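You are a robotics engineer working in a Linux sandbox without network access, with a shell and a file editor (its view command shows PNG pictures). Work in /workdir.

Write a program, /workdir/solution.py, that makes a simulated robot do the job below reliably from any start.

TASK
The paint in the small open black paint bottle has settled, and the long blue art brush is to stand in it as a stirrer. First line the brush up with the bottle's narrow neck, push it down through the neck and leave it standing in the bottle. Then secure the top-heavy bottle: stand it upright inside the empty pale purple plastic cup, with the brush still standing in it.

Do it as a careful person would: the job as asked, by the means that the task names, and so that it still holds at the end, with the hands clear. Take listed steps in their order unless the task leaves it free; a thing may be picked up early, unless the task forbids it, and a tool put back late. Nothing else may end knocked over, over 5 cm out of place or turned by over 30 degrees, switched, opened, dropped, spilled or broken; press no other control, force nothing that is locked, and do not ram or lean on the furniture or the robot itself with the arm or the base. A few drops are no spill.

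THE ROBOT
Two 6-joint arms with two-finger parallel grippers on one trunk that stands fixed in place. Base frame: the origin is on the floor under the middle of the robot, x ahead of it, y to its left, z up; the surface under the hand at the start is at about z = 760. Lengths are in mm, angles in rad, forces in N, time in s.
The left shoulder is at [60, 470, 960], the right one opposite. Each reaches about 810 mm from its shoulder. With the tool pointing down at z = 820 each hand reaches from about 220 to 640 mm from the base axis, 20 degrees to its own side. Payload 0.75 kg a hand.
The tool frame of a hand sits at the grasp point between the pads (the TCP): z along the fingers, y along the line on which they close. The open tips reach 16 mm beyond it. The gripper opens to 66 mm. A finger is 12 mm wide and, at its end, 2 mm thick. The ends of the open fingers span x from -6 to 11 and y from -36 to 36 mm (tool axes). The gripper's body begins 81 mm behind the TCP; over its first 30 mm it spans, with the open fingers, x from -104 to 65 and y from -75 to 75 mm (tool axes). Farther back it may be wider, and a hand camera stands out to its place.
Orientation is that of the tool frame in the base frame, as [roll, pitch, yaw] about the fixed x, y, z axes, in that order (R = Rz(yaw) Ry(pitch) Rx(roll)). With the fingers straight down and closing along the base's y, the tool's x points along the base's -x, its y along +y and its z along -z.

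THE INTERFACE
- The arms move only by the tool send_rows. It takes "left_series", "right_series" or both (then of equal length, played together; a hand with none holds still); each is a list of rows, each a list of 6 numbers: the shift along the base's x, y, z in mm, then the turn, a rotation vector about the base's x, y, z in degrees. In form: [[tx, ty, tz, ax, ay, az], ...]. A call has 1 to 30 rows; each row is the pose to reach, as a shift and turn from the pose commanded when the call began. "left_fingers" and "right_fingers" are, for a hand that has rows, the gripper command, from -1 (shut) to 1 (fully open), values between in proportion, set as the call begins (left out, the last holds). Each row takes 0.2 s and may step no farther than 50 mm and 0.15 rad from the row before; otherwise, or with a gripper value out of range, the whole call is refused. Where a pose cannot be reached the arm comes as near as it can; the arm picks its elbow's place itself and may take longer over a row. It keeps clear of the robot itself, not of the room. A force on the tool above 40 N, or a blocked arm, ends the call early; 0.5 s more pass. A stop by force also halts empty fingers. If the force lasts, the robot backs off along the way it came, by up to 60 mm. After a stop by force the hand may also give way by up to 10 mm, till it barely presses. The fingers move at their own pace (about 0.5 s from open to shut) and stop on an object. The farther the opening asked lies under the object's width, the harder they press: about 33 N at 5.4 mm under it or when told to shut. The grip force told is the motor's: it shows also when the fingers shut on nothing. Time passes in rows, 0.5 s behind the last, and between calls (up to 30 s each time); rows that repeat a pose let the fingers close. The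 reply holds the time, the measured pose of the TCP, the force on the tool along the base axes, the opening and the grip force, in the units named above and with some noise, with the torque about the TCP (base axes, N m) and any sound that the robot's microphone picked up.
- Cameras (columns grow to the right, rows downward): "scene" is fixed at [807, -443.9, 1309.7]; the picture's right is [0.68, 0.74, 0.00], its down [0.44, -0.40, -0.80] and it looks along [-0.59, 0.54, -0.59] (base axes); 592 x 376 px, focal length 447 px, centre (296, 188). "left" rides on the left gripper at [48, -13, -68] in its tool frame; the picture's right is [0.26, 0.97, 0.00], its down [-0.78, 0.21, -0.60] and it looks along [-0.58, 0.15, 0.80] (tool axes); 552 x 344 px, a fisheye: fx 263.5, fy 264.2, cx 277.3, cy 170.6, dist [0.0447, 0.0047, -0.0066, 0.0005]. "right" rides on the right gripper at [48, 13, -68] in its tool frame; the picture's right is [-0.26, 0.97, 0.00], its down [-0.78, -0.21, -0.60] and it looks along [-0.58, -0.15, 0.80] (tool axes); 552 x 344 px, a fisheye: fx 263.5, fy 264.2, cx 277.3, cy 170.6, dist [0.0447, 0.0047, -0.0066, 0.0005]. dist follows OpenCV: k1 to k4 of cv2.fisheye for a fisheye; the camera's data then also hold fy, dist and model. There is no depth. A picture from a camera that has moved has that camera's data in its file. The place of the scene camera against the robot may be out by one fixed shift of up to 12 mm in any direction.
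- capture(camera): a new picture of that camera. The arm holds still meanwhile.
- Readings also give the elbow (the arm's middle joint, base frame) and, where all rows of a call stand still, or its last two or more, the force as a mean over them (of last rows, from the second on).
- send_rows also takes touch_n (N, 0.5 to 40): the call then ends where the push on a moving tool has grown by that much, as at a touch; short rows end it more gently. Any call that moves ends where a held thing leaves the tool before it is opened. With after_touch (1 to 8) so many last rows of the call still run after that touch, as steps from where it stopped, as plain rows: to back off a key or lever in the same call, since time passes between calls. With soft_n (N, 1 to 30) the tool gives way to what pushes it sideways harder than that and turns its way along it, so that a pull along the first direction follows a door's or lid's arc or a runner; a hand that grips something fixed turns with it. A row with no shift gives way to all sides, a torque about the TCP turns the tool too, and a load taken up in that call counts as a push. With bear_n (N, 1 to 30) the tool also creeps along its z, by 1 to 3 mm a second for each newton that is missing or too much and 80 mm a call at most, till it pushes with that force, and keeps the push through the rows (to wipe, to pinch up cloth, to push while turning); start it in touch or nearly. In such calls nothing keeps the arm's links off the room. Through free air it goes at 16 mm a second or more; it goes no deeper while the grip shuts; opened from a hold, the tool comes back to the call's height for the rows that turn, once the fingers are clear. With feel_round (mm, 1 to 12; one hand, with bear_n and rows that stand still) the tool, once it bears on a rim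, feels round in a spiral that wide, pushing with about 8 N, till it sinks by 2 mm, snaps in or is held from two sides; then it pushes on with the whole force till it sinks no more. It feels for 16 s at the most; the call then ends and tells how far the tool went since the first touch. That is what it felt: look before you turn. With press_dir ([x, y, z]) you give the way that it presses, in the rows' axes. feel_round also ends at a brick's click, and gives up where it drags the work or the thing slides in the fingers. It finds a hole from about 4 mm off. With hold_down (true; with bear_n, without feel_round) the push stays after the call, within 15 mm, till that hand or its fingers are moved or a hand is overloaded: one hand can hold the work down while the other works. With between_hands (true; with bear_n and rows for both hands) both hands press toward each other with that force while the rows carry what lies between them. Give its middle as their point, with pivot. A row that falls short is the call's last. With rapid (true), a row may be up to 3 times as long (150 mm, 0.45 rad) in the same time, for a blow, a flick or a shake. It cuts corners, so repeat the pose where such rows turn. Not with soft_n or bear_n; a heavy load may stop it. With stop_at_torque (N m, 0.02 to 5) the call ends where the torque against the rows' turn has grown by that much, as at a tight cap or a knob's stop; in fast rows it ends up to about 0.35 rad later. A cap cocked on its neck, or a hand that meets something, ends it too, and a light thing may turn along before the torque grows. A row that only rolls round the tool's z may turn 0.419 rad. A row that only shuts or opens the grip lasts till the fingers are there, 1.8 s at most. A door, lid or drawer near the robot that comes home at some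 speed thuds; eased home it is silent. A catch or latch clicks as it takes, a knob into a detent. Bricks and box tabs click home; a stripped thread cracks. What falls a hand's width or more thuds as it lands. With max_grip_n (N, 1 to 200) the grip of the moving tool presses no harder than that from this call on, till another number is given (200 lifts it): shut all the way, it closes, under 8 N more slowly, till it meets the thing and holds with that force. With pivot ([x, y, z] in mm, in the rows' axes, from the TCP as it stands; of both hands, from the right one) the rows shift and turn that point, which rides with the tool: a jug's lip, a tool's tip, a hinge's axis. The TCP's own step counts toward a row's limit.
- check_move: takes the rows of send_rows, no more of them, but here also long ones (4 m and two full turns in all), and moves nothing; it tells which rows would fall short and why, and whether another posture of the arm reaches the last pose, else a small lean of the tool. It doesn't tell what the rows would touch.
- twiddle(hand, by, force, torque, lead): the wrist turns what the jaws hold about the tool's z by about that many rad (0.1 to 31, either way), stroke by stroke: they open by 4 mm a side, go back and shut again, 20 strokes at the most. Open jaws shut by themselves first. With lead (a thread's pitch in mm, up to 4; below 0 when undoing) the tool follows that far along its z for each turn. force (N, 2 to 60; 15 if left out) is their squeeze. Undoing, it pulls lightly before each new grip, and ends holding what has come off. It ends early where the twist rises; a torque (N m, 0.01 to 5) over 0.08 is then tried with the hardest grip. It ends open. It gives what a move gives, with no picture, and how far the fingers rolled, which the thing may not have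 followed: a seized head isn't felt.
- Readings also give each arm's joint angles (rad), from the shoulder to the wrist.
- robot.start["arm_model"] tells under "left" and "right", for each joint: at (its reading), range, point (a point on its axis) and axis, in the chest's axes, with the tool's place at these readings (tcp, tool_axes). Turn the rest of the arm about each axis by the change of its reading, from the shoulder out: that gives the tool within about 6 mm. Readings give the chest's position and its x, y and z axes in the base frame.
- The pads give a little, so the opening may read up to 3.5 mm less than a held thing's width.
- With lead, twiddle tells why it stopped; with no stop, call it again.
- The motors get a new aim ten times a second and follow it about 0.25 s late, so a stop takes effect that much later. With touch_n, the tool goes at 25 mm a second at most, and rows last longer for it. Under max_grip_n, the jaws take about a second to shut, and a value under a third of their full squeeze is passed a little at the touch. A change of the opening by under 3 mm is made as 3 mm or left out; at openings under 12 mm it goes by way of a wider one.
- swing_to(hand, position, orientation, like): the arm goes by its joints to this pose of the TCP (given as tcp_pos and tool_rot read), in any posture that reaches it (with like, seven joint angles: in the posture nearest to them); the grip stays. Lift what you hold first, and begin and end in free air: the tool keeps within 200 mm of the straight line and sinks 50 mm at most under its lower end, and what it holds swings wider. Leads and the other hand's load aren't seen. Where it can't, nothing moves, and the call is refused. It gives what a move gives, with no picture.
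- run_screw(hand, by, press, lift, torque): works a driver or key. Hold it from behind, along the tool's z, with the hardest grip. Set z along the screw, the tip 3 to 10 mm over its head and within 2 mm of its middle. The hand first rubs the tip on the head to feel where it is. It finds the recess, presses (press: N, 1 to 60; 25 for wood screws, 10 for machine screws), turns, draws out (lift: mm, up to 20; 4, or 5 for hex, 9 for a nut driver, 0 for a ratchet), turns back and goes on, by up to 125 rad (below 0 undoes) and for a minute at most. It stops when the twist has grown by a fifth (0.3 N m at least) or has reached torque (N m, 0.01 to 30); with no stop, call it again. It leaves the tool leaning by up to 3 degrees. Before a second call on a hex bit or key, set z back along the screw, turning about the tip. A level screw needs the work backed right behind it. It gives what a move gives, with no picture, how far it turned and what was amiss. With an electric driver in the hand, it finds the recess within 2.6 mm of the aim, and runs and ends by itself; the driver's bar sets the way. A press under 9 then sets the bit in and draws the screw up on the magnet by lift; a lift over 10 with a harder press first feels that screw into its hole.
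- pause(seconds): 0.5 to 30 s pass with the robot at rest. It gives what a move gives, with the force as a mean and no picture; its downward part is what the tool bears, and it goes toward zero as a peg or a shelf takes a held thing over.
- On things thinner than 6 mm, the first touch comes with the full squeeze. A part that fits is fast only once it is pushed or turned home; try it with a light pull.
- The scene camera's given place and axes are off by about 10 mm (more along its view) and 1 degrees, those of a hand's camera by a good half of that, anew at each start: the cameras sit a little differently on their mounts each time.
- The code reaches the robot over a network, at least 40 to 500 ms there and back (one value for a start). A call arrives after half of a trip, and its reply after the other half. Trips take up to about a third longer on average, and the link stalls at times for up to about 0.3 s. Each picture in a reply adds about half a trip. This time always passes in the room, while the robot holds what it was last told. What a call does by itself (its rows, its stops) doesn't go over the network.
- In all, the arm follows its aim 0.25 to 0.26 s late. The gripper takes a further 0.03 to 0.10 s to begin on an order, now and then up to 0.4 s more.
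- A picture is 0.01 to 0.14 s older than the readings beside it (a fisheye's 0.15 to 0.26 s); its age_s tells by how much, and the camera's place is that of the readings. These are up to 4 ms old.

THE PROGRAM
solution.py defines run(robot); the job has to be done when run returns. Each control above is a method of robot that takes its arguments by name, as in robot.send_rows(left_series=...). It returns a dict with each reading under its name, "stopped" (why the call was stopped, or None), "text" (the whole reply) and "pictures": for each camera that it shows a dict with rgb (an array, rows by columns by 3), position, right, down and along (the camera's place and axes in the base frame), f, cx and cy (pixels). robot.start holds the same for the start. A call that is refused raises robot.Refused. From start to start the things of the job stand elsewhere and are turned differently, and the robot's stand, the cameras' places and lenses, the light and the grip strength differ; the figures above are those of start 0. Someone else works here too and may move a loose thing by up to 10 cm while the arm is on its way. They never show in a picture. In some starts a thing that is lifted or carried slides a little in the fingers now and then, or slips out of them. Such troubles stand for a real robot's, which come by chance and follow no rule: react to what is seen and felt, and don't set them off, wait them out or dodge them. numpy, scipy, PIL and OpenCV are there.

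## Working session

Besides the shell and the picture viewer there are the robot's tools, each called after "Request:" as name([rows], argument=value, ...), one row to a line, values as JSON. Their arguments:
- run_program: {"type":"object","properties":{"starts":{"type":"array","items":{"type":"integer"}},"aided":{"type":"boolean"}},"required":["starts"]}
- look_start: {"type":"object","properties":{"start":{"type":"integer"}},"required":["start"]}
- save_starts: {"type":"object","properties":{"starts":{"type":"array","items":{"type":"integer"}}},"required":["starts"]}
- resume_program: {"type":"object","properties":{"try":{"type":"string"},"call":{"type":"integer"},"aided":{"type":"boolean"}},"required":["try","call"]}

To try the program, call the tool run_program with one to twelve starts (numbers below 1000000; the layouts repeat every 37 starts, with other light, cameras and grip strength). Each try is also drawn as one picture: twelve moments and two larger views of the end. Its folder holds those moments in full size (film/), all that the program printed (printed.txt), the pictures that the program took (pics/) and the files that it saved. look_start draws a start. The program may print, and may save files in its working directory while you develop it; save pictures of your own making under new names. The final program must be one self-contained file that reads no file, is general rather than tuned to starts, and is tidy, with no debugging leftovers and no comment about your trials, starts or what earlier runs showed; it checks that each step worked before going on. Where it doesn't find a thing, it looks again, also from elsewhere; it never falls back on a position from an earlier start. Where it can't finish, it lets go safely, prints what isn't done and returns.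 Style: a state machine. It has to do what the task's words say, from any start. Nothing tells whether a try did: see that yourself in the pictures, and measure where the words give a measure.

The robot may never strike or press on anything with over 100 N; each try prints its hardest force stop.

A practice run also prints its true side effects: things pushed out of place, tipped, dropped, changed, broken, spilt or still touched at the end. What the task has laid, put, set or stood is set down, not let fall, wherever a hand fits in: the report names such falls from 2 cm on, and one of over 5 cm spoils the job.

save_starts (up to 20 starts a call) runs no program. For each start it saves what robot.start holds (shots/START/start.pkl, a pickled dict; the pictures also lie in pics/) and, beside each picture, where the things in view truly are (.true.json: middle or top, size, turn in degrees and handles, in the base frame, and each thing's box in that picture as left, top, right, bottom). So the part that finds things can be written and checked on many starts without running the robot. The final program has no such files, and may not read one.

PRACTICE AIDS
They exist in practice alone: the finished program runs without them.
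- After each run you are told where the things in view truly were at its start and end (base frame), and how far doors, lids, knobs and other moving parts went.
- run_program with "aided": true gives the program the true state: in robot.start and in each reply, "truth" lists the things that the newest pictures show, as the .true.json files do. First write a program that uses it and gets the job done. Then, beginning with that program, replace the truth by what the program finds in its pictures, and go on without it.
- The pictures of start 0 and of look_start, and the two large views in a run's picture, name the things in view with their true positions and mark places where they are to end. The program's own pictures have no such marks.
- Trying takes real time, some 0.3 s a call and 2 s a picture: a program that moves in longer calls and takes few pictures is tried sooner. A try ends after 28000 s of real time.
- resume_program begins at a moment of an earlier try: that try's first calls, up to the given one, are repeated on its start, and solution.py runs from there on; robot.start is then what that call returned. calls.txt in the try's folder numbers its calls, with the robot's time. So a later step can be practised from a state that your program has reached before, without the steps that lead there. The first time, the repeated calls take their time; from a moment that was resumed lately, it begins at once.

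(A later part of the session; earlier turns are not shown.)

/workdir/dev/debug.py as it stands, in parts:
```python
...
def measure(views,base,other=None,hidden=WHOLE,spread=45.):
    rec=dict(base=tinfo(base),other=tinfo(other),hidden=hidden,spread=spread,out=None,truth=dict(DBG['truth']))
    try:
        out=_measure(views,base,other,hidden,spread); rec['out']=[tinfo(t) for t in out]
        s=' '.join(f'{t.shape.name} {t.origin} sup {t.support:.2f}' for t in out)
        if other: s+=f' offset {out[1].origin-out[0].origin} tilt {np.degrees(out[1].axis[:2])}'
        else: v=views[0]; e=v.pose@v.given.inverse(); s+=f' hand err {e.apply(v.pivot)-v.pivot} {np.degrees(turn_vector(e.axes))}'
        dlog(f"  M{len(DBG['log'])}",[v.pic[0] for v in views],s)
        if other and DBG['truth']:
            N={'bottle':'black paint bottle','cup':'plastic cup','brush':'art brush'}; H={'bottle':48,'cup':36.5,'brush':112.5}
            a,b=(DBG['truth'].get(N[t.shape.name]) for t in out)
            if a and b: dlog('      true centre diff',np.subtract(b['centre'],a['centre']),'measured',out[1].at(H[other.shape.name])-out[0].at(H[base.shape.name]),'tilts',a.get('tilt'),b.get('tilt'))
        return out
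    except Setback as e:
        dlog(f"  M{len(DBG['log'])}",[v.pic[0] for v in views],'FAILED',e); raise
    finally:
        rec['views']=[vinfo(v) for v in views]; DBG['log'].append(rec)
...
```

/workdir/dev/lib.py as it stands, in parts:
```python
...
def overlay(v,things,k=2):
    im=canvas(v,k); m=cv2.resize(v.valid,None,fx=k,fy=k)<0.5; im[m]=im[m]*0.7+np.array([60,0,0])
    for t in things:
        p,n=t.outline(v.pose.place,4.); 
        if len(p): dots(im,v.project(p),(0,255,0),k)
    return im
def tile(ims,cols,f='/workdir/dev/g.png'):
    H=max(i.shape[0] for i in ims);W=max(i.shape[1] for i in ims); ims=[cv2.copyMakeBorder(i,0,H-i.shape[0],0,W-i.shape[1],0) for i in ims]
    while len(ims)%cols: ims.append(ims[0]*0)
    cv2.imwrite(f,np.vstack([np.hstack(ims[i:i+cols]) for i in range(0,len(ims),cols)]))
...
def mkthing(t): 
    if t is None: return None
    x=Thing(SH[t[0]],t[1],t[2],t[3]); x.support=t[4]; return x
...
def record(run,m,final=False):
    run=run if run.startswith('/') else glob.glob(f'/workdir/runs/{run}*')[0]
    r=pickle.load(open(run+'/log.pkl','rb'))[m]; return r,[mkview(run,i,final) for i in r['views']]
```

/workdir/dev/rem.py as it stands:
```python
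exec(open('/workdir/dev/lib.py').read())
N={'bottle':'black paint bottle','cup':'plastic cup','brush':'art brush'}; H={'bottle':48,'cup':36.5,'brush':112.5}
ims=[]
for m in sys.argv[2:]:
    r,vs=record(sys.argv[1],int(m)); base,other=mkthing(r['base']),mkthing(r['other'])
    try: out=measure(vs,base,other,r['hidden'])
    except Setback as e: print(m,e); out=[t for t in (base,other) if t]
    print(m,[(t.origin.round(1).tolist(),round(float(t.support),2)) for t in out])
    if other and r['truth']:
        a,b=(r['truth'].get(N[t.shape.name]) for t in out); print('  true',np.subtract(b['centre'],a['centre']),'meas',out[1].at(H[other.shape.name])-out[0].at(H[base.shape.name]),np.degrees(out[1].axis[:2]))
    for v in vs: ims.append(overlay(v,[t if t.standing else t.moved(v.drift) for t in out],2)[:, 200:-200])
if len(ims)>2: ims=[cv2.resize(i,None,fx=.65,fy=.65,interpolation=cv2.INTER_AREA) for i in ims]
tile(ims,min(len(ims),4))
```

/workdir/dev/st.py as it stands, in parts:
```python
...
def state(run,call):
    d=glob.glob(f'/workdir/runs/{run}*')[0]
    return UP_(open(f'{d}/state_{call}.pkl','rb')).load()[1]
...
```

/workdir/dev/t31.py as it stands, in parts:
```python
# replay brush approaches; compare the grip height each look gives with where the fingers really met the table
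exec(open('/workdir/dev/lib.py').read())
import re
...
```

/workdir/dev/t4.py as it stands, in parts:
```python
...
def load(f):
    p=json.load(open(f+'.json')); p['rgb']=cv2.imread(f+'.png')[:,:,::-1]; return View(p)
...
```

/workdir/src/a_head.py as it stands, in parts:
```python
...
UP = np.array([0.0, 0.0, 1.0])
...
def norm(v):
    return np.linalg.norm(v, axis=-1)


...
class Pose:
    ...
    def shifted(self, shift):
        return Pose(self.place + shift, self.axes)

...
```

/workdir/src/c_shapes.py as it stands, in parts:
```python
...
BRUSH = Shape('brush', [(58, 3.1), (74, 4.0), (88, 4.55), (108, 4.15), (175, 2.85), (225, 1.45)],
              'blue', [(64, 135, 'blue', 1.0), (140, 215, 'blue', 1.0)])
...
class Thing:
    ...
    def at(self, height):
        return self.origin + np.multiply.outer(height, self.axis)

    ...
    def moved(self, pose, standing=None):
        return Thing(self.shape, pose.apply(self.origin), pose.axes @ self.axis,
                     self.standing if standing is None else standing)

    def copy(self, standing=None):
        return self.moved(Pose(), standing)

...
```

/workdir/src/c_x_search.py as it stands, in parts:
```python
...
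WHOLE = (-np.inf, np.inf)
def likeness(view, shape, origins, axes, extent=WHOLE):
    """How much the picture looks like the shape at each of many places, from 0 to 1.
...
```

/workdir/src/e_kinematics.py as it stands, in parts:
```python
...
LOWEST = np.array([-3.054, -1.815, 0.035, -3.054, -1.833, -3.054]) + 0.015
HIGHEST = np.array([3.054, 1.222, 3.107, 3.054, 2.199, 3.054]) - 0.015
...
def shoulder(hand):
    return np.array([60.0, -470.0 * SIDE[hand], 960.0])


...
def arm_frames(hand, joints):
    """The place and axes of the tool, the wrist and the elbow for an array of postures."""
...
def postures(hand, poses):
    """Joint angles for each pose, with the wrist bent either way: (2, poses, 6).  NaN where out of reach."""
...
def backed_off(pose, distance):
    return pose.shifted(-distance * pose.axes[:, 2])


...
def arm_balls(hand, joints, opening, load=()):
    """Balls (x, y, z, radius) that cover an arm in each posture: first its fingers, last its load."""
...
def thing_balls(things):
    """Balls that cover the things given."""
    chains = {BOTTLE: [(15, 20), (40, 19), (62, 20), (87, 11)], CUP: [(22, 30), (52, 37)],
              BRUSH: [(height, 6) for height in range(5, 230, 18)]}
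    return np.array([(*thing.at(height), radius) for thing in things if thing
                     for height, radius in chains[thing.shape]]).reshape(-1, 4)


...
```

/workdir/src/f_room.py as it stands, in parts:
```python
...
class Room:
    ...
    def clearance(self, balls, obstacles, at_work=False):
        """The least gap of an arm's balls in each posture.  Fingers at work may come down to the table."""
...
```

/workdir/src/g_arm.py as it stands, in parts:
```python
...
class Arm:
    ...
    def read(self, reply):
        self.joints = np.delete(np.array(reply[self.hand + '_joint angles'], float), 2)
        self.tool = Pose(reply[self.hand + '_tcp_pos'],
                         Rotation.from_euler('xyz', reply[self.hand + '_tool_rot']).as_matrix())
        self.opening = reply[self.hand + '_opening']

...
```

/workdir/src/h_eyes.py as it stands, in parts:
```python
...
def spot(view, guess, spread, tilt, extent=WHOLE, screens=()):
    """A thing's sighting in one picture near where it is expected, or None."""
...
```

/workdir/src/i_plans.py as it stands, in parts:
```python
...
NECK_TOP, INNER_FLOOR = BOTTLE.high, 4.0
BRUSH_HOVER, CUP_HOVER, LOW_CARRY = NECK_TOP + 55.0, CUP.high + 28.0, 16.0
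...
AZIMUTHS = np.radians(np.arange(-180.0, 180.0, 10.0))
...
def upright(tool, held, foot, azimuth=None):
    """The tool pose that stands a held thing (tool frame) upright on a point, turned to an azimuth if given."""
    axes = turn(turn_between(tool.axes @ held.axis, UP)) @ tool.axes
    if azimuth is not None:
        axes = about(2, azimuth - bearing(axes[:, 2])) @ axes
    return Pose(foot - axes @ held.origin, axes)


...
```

```bash
cd /workdir && cp bak/src_024/c_x_search.py src/ && cat > dev/t34.py <<'E'
exec(open('/workdir/dev/st.py').read())
for run in ('024_start4','024_start9'):
    txt=open(f'/workdir/runs/{run}/debug.txt').read()
    import re
    for call in re.findall(r'== lay_brush_down call (\d+)',txt)[::2]:
        j=state(run,int(call)); a=j.holder; ob=thing_balls([j.bottle,j.cup]); print(run,call,'bottle',j.bottle.origin,'held',a.load[0].origin,a.load[0].axis)
        for az in AZIMUTHS:
            low=upright(a.tool,a.load[0],j.bottle.at(INNER_FLOOR),az); J=postures(a.hand,[low.shifted((BRUSH_HOVER-INNER_FLOOR)*UP),low,backed_off(low,70.)])
            for q in J:
                if np.isfinite(q).all():
                    print('    az %.0f stretch %.0f spare %.3f bent %.2f gap %.0f'%(np.degrees(az),norm(arm_frames(a.hand,q)[2]-shoulder(a.hand)).max(),np.minimum(q-LOWEST,HIGHEST-q).min(),np.abs(q[:,4]).min(),j.planner.room.clearance(arm_balls(a.hand,q,32.),ob,True).min())); break
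E
python dev/t34.py | head -40; grep -B3 -A3 'brush has slipped' runs/024_start8/debug.txt | cut -c1-200
```

```text
024_start4 115 bottle [499.47 177.04 760.01] held [-167.     -0.     11.38] [ 1.  0. -0.]
    az 40 stretch 594 spare 0.059 bent 0.38 gap -10
    az 50 stretch 585 spare 0.109 bent 0.15 gap 5
    az 60 stretch 584 spare 0.083 bent 0.12 gap 22
    az 70 stretch 592 spare 0.071 bent 0.34 gap 39
024_start4 272 bottle [498.24 176.91 760.01] held [-167.     -0.     11.38] [ 1.  0. -0.]
    az 40 stretch 593 spare 0.063 bent 0.38 gap -10
    az 50 stretch 584 spare 0.113 bent 0.16 gap 5
    az 60 stretch 583 spare 0.080 bent 0.12 gap 22
    az 70 stretch 591 spare 0.076 bent 0.34 gap 40
024_start4 432 bottle [497.25 177.2  760.  ] held [-167.     -0.     11.36] [ 1.  0. -0.]
    az 40 stretch 593 spare 0.064 bent 0.38 gap -10
    az 50 stretch 584 spare 0.114 bent 0.16 gap 5
    az 60 stretch 583 spare 0.076 bent 0.12 gap 22
    az 70 stretch 591 spare 0.078 bent 0.33 gap 39
024_start4 592 bottle [497.46 176.95 760.01] held [-167.     -0.     11.37] [ 1.  0. -0.]
    az 40 stretch 593 spare 0.065 bent 0.38 gap -10
    az 50 stretch 584 spare 0.115 bent 0.16 gap 5
    az 60 stretch 583 spare 0.077 bent 0.12 gap 22
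    az 70 stretch 591 spare 0.078 bent 0.34 gap 39
024_start4 845 bottle [498.5  177.32 760.  ] held [159.     0.    11.29] [-1. -0.  0.]
    az 40 stretch 592 spare 0.043 bent 0.38 gap 18
    az 50 stretch 583 spare 0.094 bent 0.17 gap 27
    az 60 stretch 582 spare 0.037 bent 0.14 gap 39
    az 70 stretch 590 spare 0.056 bent 0.34 gap 51
024_start9 242 bottle [397.93 225.96 760.  ] held [142.88   0.    41.02] [-0.98 -0.   -0.21]
    az 50 stretch 593 spare 0.133 bent 0.34 gap 26
    az 60 stretch 586 spare 0.140 bent 0.18 gap 23
    az 70 stretch 587 spare 0.168 bent 0.20 gap 25
    az 80 stretch 595 spare 0.121 bent 0.38 gap 32
024_start9 439 bottle [398.79 226.87 760.  ] held [142.88   0.    41.03] [-0.98 -0.   -0.21]
    az 50 stretch 594 spare 0.127 bent 0.34 gap 26
    az 60 stretch 587 spare 0.141 bent 0.18 gap 23
    az 70 stretch 588 spare 0.162 bent 0.20 gap 25
    az 80 stretch 597 spare 0.115 bent 0.38 gap 32
   TEXT 184 ['stops so far: 1, the hardest at 61 N']
  [184] set_fingers r 0.0 -> 4.7 
   TEXT 185 ['stops so far: 1, the hardest at 61 N', 'stopped in row 7 (right hand): the held thing left the tool; the commanded pose is now the measured one']
!! Setback the brush has slipped out of the fingers
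== recover call 185 t 234.1
   TEXT 186 ['stops so far: 1, the hardest at 61 N']
  [186] set_fingers r 32.0 -> 31.9 
```

View /workdir/runs/024_start8/film.png

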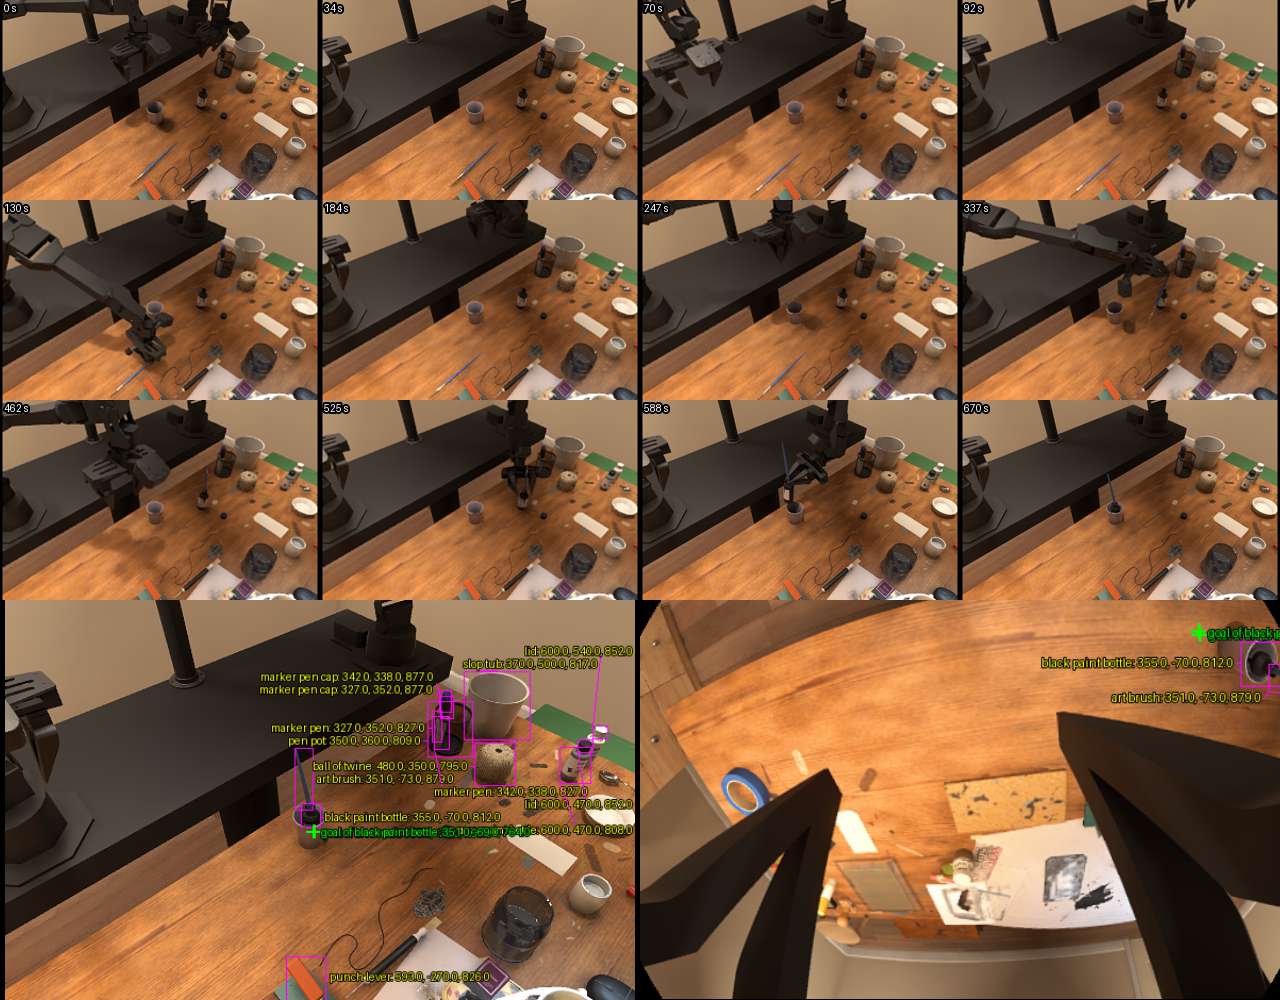

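```bash
cd /workdir && python dev/rem.py 024_start8 27 29 30 31
```

```text
27 the pictures do not agree on the bottle
27 [([350.5, -69.8, 760.0], 0.9), ([349.6, -70.7, 858.7], 0.0)]
  true [-17.  -9. 115.] meas [ -1.25  -1.19 110.18] [-0.42 -0.43]
29 [([363.5, -79.9, 760.0], 0.42), ([366.3, -79.4, 845.2], 0.76)]
  true [ 1. -1. 98.] meas [ 4.85  2.59 96.63] [2.5  2.56]
30 [([369.6, -75.4, 760.0], 0.77), ([365.2, -77.3, 847.8], 0.62)]
  true [-5. -3. 99.] meas [-7.6  -4.6  99.09] [-3.75 -3.22]
31 [([368.2, -76.1, 760.0], 0.65), ([370.4, -76.4, 849.1], 0.75)]
  true [  4.   2. 100.] meas [  2.73   0.12 100.55] [0.66 0.59]
```

View /workdir/dev/g.png

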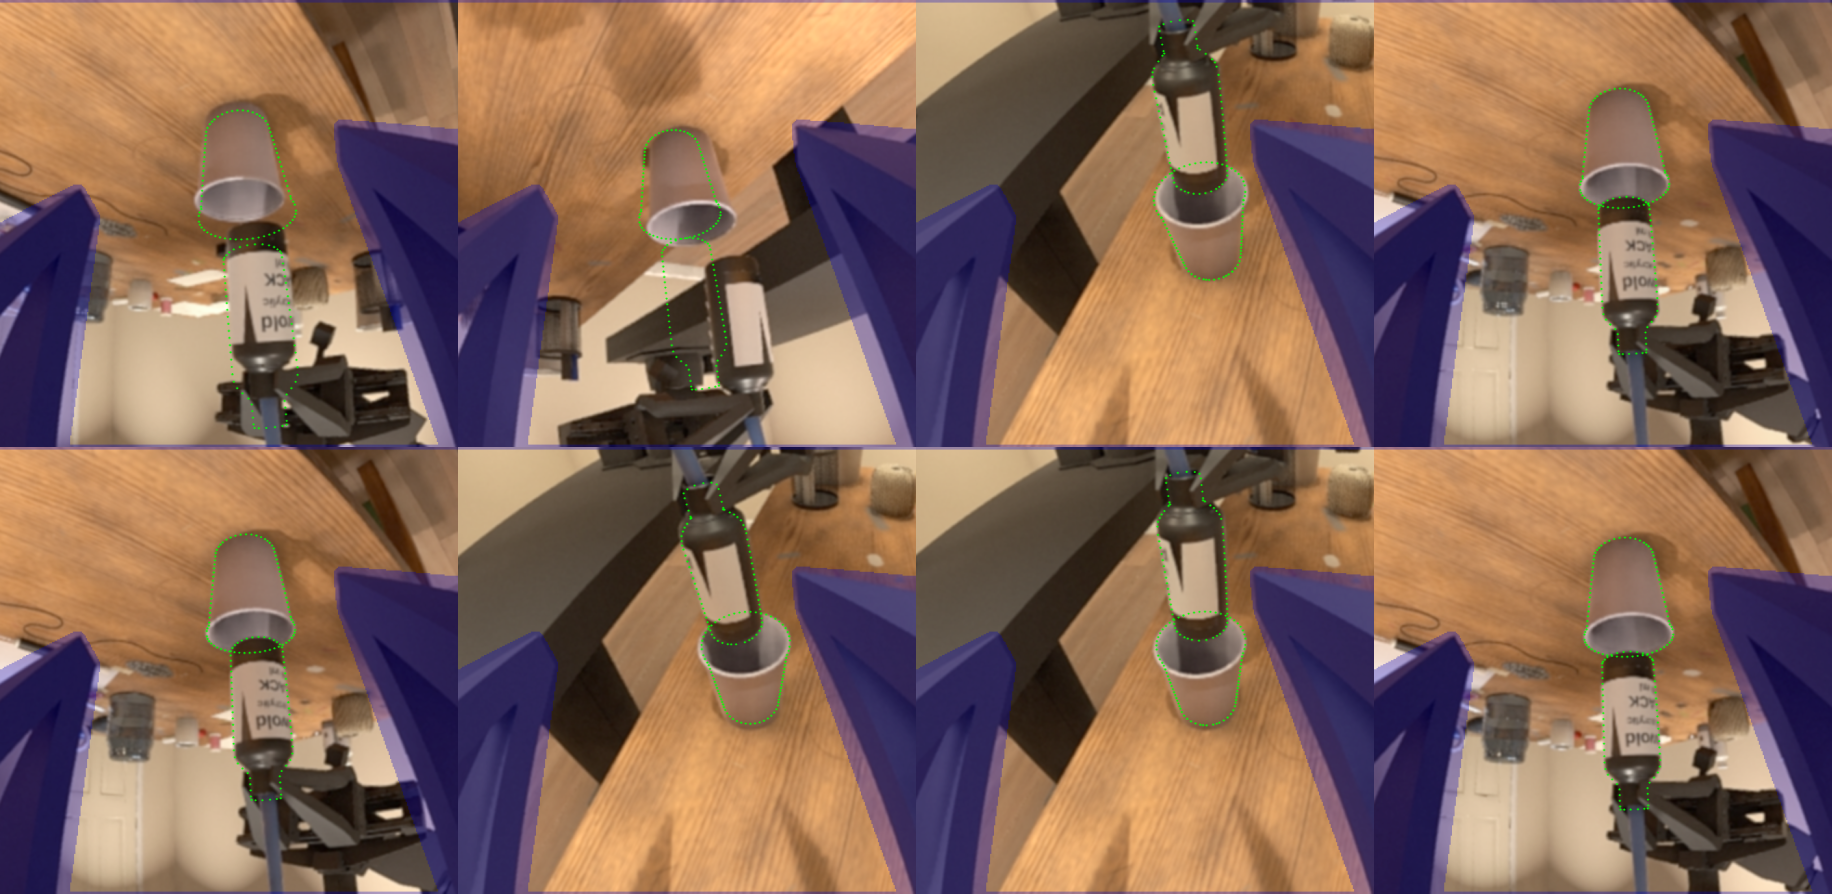

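```bash
cd /workdir && cat > dev/t35.py <<'E'
# regression over all stored two-view measurements
import os; os.environ['OMP_NUM_THREADS']=os.environ['OPENBLAS_NUM_THREADS']='1'
exec(open('/workdir/dev/lib.py').read()); cv2.setNumThreads(1)
from multiprocessing import Pool
N={'bottle':'black paint bottle','cup':'plastic cup','brush':'art brush'}; H={'bottle':48,'cup':36.5,'brush':112.5}
def one(job):
    run,m=job
    try: r,vs=record(run,m)
    except Exception as e: return None
    if 'hidden' not in r or not isinstance(r['hidden'],tuple): return None
    base,other=mkthing(r['base']),mkthing(r['other']); a,b=(r['truth'].get(N[t.shape.name]) for t in (base,other))
    kind=base.shape.name+'/'+other.shape.name+('' if np.isinf(r['hidden'][0]) else ' in')
    if not(a and b): return None
    try: out=measure(vs,base,other,r['hidden'])
    except Setback as e: return run,m,kind,None,str(e)
    e=out[1].at(H[other.shape.name])-out[0].at(H[base.shape.name])-np.subtract(b['centre'],a['centre'])
    tt=abs(b['tilt']-(90 if other.shape is BRUSH else 0)); te=np.degrees(norm(out[1].axis[:2]))-tt
    return run,m,kind,np.r_[norm(e[:2]),e[2],te,out[0].support,out[1].support],''
jobs=[]
for run in sorted(x for p in (sys.argv[1:] or ['019*','02[3-9]*','0[3-9]*']) for x in glob.glob('/workdir/runs/'+p)):
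    if os.path.exists(run+'/log.pkl'):
        js=[(run,m) for m,r in enumerate(pickle.load(open(run+'/log.pkl','rb'))) if r['other']]
        jobs+=js[:12] if len(js)<15 else js[:5]+js[-6:]
with Pool(2) as p: R=[x for x in p.map(one,jobs) if x]
for k in sorted({x[2] for x in R}):
    E=np.array([x[3] for x in R if x[2]==k and x[3] is not None]); print(k,len(E),'xy,z,tilt,sup mean',E.mean(0),'sd',E.std(0)[:3],'max',np.abs(E).max(0)[:3])
for run,m,k,e,t in R:
    if e is None or e[0]>5 or abs(e[1])>(6 if 'in' not in k else 20) or abs(e[2])>2.5 or min(e[3:])<.48: print(run[-11:],m,k,e,t)
E
time python dev/t35.py; cat > dev/t36.py <<'E'
exec(open('/workdir/dev/lib.py').read())
r,vs=record(sys.argv[1],int(sys.argv[2])); base,other=mkthing(r['base']),mkthing(r['other']); ims=[]
_s=sighting
def sighting(view,thing,extent=WHOLE,may_turn=False,screens=()):
    s=_s(view,thing,extent,may_turn,screens); t=s.moved(view.pose); l=likeness(view,t.shape,t.origin[None],t.axis,extent)[0]
    print('   ',thing.shape.name,'rough',thing.middle,'->',t.middle,np.degrees(t.axis[:2]),'edge %.2f like %.2f'%(s.support/max(l,1e-6),l)); return s
for v in vs:
    sb=spot(v,base.copy(True),45.,.12); b=sb.moved(v.pose); print('base',b.middle)
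    so=spot(v,other.copy(False).moved(v.drift.shifted(b.middle-base.middle)),45.,.3,r['hidden'],[b]); print('other',so and so.moved(v.pose).middle)
    ims.append(overlay(v,[b]+([so.moved(v.pose)] if so else []),2)[:,250:-250])
tile(ims,2)
E
python dev/t36.py 024_start8 27
```

```text
bottle/brush 45 xy,z,tilt,sup mean [1.91 0.41 0.24 0.86 0.84] sd [0.94 1.16 1.51] max [4.37 2.45 3.34]
bottle/brush in 18 xy,z,tilt,sup mean [ 0.94 -6.09 -0.06  0.83  0.89] sd [0.35 6.43 0.87] max [ 1.83 18.81  1.65]
cup/bottle 28 xy,z,tilt,sup mean [ 1.67 -0.78  0.38  0.86  0.71] sd [1.13 0.63 1.05] max [5.26 2.02 2.71]
cup/brush in 13 xy,z,tilt,sup mean [ 1.34 -5.58  0.16  0.85  0.78] sd [0.71 3.64 1.37] max [ 2.5  13.91  2.17]
/019_start0 6 bottle/brush [1.86 2.45 3.18 0.86 0.86] 
019_start12 3 bottle/brush [0.87 1.52 3.33 0.9  0.71] 
/023_start0 3 bottle/brush [2.2  2.01 3.12 0.79 0.88] 
/024_start4 40 bottle/brush [2.51 0.73 3.02 0.9  0.53] 
/024_start8 12 bottle/brush [3.25 2.23 3.34 0.83 0.73] 
/024_start8 27 cup/bottle None the pictures do not agree on the bottle
/024_start8 29 cup/bottle [ 5.26 -1.37  2.58  0.42  0.76] 
/024_start9 31 cup/bottle [ 1.72 -1.75  2.71  0.85  0.64] 
    cup rough [350.48 -69.83 796.51] -> [355.47 -74.85 809.5 ] [ 3.64 -4.05] edge 0.96 like 1.00
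    cup rough [358.46 -68.75 803.73] -> [355.49 -74.83 809.49] [ 3.64 -4.05] edge 0.95 like 1.00
    cup rough [368.14 -54.46 783.41] -> [355.48 -74.83 809.48] [ 3.65 -4.04] edge 0.96 like 1.00
    cup rough [347.78 -84.53 821.65] -> [355.46 -74.86 809.5 ] [ 3.64 -4.06] edge 0.95 like 1.00
    cup rough [355.29 -78.8  833.68] -> [352.58 -79.57 815.84] [ 4.51 -3.29] edge 0.59 like 1.00
base [355.48 -74.83 809.48]
    bottle rough [354.38 -75.42 919.04] -> [345.49 -89.23 922.23] [ 0.36 -6.93] edge 0.73 like 0.52
    bottle rough [342.57 -91.74 925.26] -> [345.22 -89.61 922.21] [-0.13 -7.66] edge 0.73 like 0.50
    bottle rough [354.92 -74.66 924.97] -> [345.46 -89.25 922.22] [ 0.29 -7.02] edge 0.73 like 0.52
    bottle rough [367.   -57.96 921.71] -> [375.19 -47.15 923.29] [1.82 9.68] edge 0.45 like 0.33
    bottle rough [370.49 -63.38 906.9 ] -> [368.82 -66.27 907.82] [18.43  1.06] edge 0.46 like 0.40
other [345.49 -89.23 922.23]
    cup rough [350.48 -69.83 796.51] -> [356.21 -80.65 792.27] [-0.46  0.94] edge 0.00 like 0.00
    cup rough [358.92 -50.71 811.05] -> [361.92 -54.84 817.4 ] [ 0.78 -2.61] edge 0.90 like 1.00
    cup rough [366.62 -66.59 831.18] -> [362.07 -55.23 817.7 ] [ 0.67 -2.62] edge 0.93 like 1.00
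    cup rough [350.19 -33.4  793.34] -> [361.93 -54.91 817.47] [ 0.74 -2.53] edge 0.90 like 1.00
    cup rough [363.89 -57.65 843.29] -> [366.69 -63.45 830.26] [ 0.62 -1.88] edge 0.36 like 0.99
base [362.07 -55.23 817.7 ]
    bottle rough [360.82 -56.41 927.88] -> [358.14 -46.38 925.69] [-0.94  4.9 ] edge 0.30 like 0.14
    bottle rough [349.82 -43.22 880.93] -> [353.32 -44.23 884.65] [4.76 7.48] edge 0.35 like 0.44
    bottle rough [363.18 -59.52 889.08] -> [357.33 -50.3  886.26] [9.86 0.14] edge 0.36 like 0.47
    bottle rough [374.35 -77.87 891.23] -> [366.6  -66.68 891.12] [9.13 7.87] edge 0.35 like 0.39
    bottle rough [386.79 -69.58 897.35] -> [391.24 -75.66 901.66] [ 17.31 -10.57] edge 0.26 like 0.41
other [357.33 -50.3  886.26]
real	0m56.515s
user	1m41.932s
sys	0m2.338s
```

```bash
cd /workdir && wc -l src/*.py && cat mk && cat src/a_head.py src/g_arm.py
```

```text
   91 src/a_head.py
  140 src/b_view.py
  107 src/c_shapes.py
  265 src/c_x_search.py
   66 src/d_fingers.py
  118 src/e_kinematics.py
   68 src/f_room.py
  176 src/g_arm.py
  142 src/h_eyes.py
  247 src/i_plans.py
  427 src/j_job.py
 1847 total
#!/bin/bash
cd /workdir
if [ "$1" = d ]; then cat src/*.py dev/debug.py > solution.py; else cat src/*.py > solution.py; fi
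python -m py_compile solution.py && wc -l solution.py
"""Stand the blue brush in the open paint bottle, then stand the bottle in the purple cup.

One hand works while the other carries its camera round the work.  The arm readings are
too coarse for the narrow neck, so every close step is steered by the outlines of the
brush, the bottle and the cup, fitted to the pictures.  Lengths are in mm, angles in rad.
"""
import copy
import itertools

import cv2
import numpy as np
from scipy.ndimage import binary_opening, distance_transform_edt, map_coordinates, maximum_filter
from scipy.sparse.csgraph import dijkstra
from scipy.spatial.transform import Rotation

TABLE = 760.0
UP = np.array([0.0, 0.0, 1.0])
HANDS = ('right', 'left')
OTHER = {'right': 'left', 'left': 'right'}
SIDE = {'right': 1.0, 'left': -1.0}


# ---------------------------------------------------------------- geometry

def norm(v):
    return np.linalg.norm(v, axis=-1)


def unit(v):
    v = np.asarray(v, float)
    return v / np.maximum(norm(v), 1e-12)[..., None]


def flat(v):
    return np.asarray(v, float) * [1.0, 1.0, 0.0]


def heading(angle):
    return np.stack([np.cos(angle), np.sin(angle), 0.0 * np.asarray(angle)], -1)


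def bearing(v):
    return np.arctan2(v[..., 1], v[..., 0])


def wrap(angle):
    return (angle + np.pi) % (2 * np.pi) - np.pi


def turn(vector):
    return cv2.Rodrigues(np.asarray(vector, float))[0]


def turn_vector(matrix):
    return Rotation.from_matrix(matrix).as_rotvec()


def turn_between(a, b):
    """The shortest turn that takes direction a to direction b, as a rotation vector."""
    cross = np.cross(a, b)
    return unit(cross) * np.arctan2(norm(cross), a @ b)


def smooth_step(x, low, high):
    return np.clip((x - low) / (high - low), 0.0, 1.0)


class Pose:
    """A rigid frame: its place and its axes (as columns)."""

    def __init__(self, place=(0.0, 0.0, 0.0), axes=None):
        self.place = np.array(place, float)
        self.axes = np.eye(3) if axes is None else np.array(axes, float)

    def __matmul__(self, other):
        return Pose(self.apply(other.place), self.axes @ other.axes)

    def apply(self, points):
        return np.asarray(points, float) @ self.axes.T + self.place

    def inverse(self):
        return Pose(-self.place @ self.axes, self.axes.T)

    def shifted(self, shift):
        return Pose(self.place + shift, self.axes)

    def turned(self, vector, about):
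        matrix = turn(vector)
        return Pose(about + matrix @ (self.place - about), matrix @ self.axes)


# ---------------------------------------------------------------- driving an arm

PLAY = np.array([2.0, 11.0, 7.0, 1.5, 3.0, 1.5]) / 1000.0
SAG = np.array([0.0, 15.5, 7.0, 0.0, 3.5, 0.0]) / 1000.0
LEAST_TURN = np.array([0.6, 3.0, 2.0, 2.0, 2.0, 2.0]) / 1000.0
SHOULDER_LOAD = np.array([0.0, 0.02, 0.0, 0.0, 0.0, 0.0]) / 1000.0
GRIP_WIDTHS = {BRUSH: (1.2, 11.0), BOTTLE: (12.5, 19.5)}


class Setback(Exception):
    """A step did not go as planned."""


class Arm:
    """One arm, steered by its readings.

    Each joint sags under its command, and friction leaves it some play to either side.  The
    arm keeps count of its command, takes up the play before a move and centres it afterwards,
    so that the joints do not creep.  `load` lists what it carries (tool frame), first the thing
    in its fingers; `haven` is the pose at which it last left free air.
    """

    def __init__(self, robot, hand):
        self.robot, self.hand = robot, hand
        self.load = ()
        self.partner = self.nominal_mount = self.mount = self.blank = None
        self.read(robot.start)
        self.haven = self.tool
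        self.command = self.joints + self.lead(self.joints, 0.0)

    def read(self, reply):
        self.joints = np.delete(np.array(reply[self.hand + '_joint angles'], float), 2)
        self.tool = Pose(reply[self.hand + '_tcp_pos'],
                         Rotation.from_euler('xyz', reply[self.hand + '_tool_rot']).as_matrix())
        self.opening = reply[self.hand + '_opening']

    def take(self, reply, command):
        self.read(reply)
        self.partner.read(reply)
        self.command = command
        if reply['stopped']:
            self.command = self.joints + self.lead(self.joints, 0.0)
        for arm in (self, self.partner):
            if arm.load and arm.opening < GRIP_WIDTHS[arm.load[0].shape][0]:
                lost, arm.load = arm.load[0], ()
                raise Setback(f'the {lost.shape.name} has slipped out of the fingers')
        if reply['stopped']:
            raise Setback(f"the {self.hand} arm was stopped: {reply['stopped']}")

    def balls(self):
        return arm_balls(self.hand, self.joints, self.opening, self.load)

    def lead(self, joints, ways):
        """How far the command must be from the joints to move them up (1), down (-1) or not at all (0)."""
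        place, _, wrist, _ = arm_frames(self.hand, joints)
        load = SHOULDER_LOAD * norm(flat((place + wrist) / 2 - shoulder(self.hand)))
        return (PLAY + load) * ways - SAG - load

    def course(self, goal, step=20.0):
        """Postures on the straight way to a pose, or None.  The first is the present one."""
        options = postures(self.hand, [self.tool, *line(self.tool, goal, step)])
        jumps = np.abs(np.diff(options, axis=1, prepend=np.broadcast_to(self.joints, (2, 1, 6)))).max((1, 2))
        jumps = np.nan_to_num(jumps, nan=9.0)
        return options[np.argmin(jumps)] if jumps.min() < 0.7 else None

    def send(self, commands):
        origin = pose = tool_pose(self.hand, self.command)
        rows = []
        for joints in commands:
            for pose in line(pose, tool_pose(self.hand, joints), 48.0, 0.14):
                twist = np.degrees(turn_vector(pose.axes @ origin.axes.T))
                rows.append([*map(float, pose.place - origin.place), *map(float, twist)])
        self.take(self.robot.send_rows(**{self.hand + '_series': rows + rows[-1:]}), commands[-1])

    def follow(self, course):
        """Drive through a list of postures, from the present one, in one call."""
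        lead, mark, commands = self.command - course[0], course[0], []
        for last, joints in zip(course, course[1:]):
            moves = np.abs(joints - mark) > LEAST_TURN
            ways = np.sign(joints - mark) * moves
            wanted = self.lead(joints, ways)
            lead = np.where(moves & (((wanted - lead) * ways > 0) | (np.abs(joints - course[0]) > 0.05)), wanted, lead)
            mark = np.where(moves, joints, mark)
            commands += [joints + lead] if commands else [last + lead, joints + lead]
        self.send(commands)

    def move(self, goal, step=20.0):
        """Move the tool in a straight line, `step` mm a row."""
        course = self.course(goal, step)
        if course is None:
            raise Setback(f'the {self.hand} arm has no straight way to its goal')
        for first in range(0, len(course) - 1, 20):
            self.follow(course[first:first + 21])
        if norm(goal.place - self.tool.place) > 25.0:
            raise Setback(f'the {self.hand} arm fell short of its goal')

    def go(self, goal, step=20.0, within=5.0):
        """Move the tool in a straight line, trim its place to `within` mm and rest there."""
        for _ in range(3):
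            self.move(goal, step)
            if norm(goal.place - self.tool.place) <= within:
                break
        self.rest()

    def press_down(self, goal):
        """Lower the tool to a pose and a little past it, until it is held up and presses lightly.

        Gives the height over that pose at which it was held up, or None if it met nothing.
        """
        start = self.tool.place[2] - goal.place[2]
        coarse = np.linspace(start, 4.0, 2 + int(max(start - 4.0, 0.0) / 12.0))[1:]
        for height in (*coarse, *np.arange(0.5, -18.0, -3.5)):
            if height < -4.0 and self.course(goal.shifted(height * UP)) is None:
                break
            self.move(goal.shifted(height * UP), 6.0)
            stands_at = self.tool.place[2] - goal.place[2]
            if stands_at - height > 5.0:
                return stands_at
        return None

    def touch_down(self, goal):
        """As `press_down`, but the tool then comes to rest without pressing."""
        stands_at = self.press_down(goal)
        self.rest()
        return stands_at

    def rest(self):
        self.send([self.joints + self.lead(self.joints, 0.0)])

    def swing(self, joints, splits=3):
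        """Go to a posture by the joints, through free air.  A swing that is refused is made in halves."""
        command = joints + self.lead(joints, np.sign(joints - self.joints) * (np.abs(joints - self.joints) > 0.05))
        goal = tool_pose(self.hand, command)
        try:
            self.take(self.robot.swing_to(
                hand=self.hand, position=goal.place.tolist(), like=np.insert(command, 2, 0.0).tolist(),
                orientation=Rotation.from_matrix(goal.axes).as_euler('xyz').tolist()), command)
        except self.robot.Refused as refusal:
            if not splits:
                raise Setback(f'the {self.hand} arm cannot swing: {refusal}')
            self.swing((self.joints + joints) / 2, splits - 1)
            self.swing(joints, splits - 1)

    def set_fingers(self, opening, **options):
        order = {self.hand + '_series': [[0.0] * 6] * 4,
                 self.hand + '_fingers': min(2.0 * opening / WIDE_OPEN - 1.0, 1.0)}
        self.take(self.robot.send_rows(**order, **options), self.command)

    def grip(self, things):
        """Shut the fingers on the first of the things (tool frame), and check that it is in them."""
        self.set_fingers(0.0)
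        least, most = GRIP_WIDTHS[things[0].shape]
        if not least < self.opening < most:
            raise Setback(f'the fingers did not close on the {things[0].shape.name}')
        self.load = things

    def let_go(self, opening):
        self.load = ()
        self.set_fingers(opening)
        self.go(backed_off(self.tool, 70.0), 12.0, 10.0)
        self.haven = self.tool

    def withdraw(self):
        """Go back into free air: straight up with a load, else backward with the fingers open."""
        back = self.haven.place - self.tool.place
        if self.load:
            shift = max(back[2], 0.0) * UP
        else:
            self.set_fingers(max(self.opening, BRUSH_OPENING))
            shift = min(back @ self.tool.axes[:, 2], 0.0) * self.tool.axes[:, 2]
        goal, self.haven = self.tool.shifted(shift), self.tool
        if norm(shift) > 5.0:
            self.go(goal, 10.0, 10.0)
            self.haven = self.tool
```

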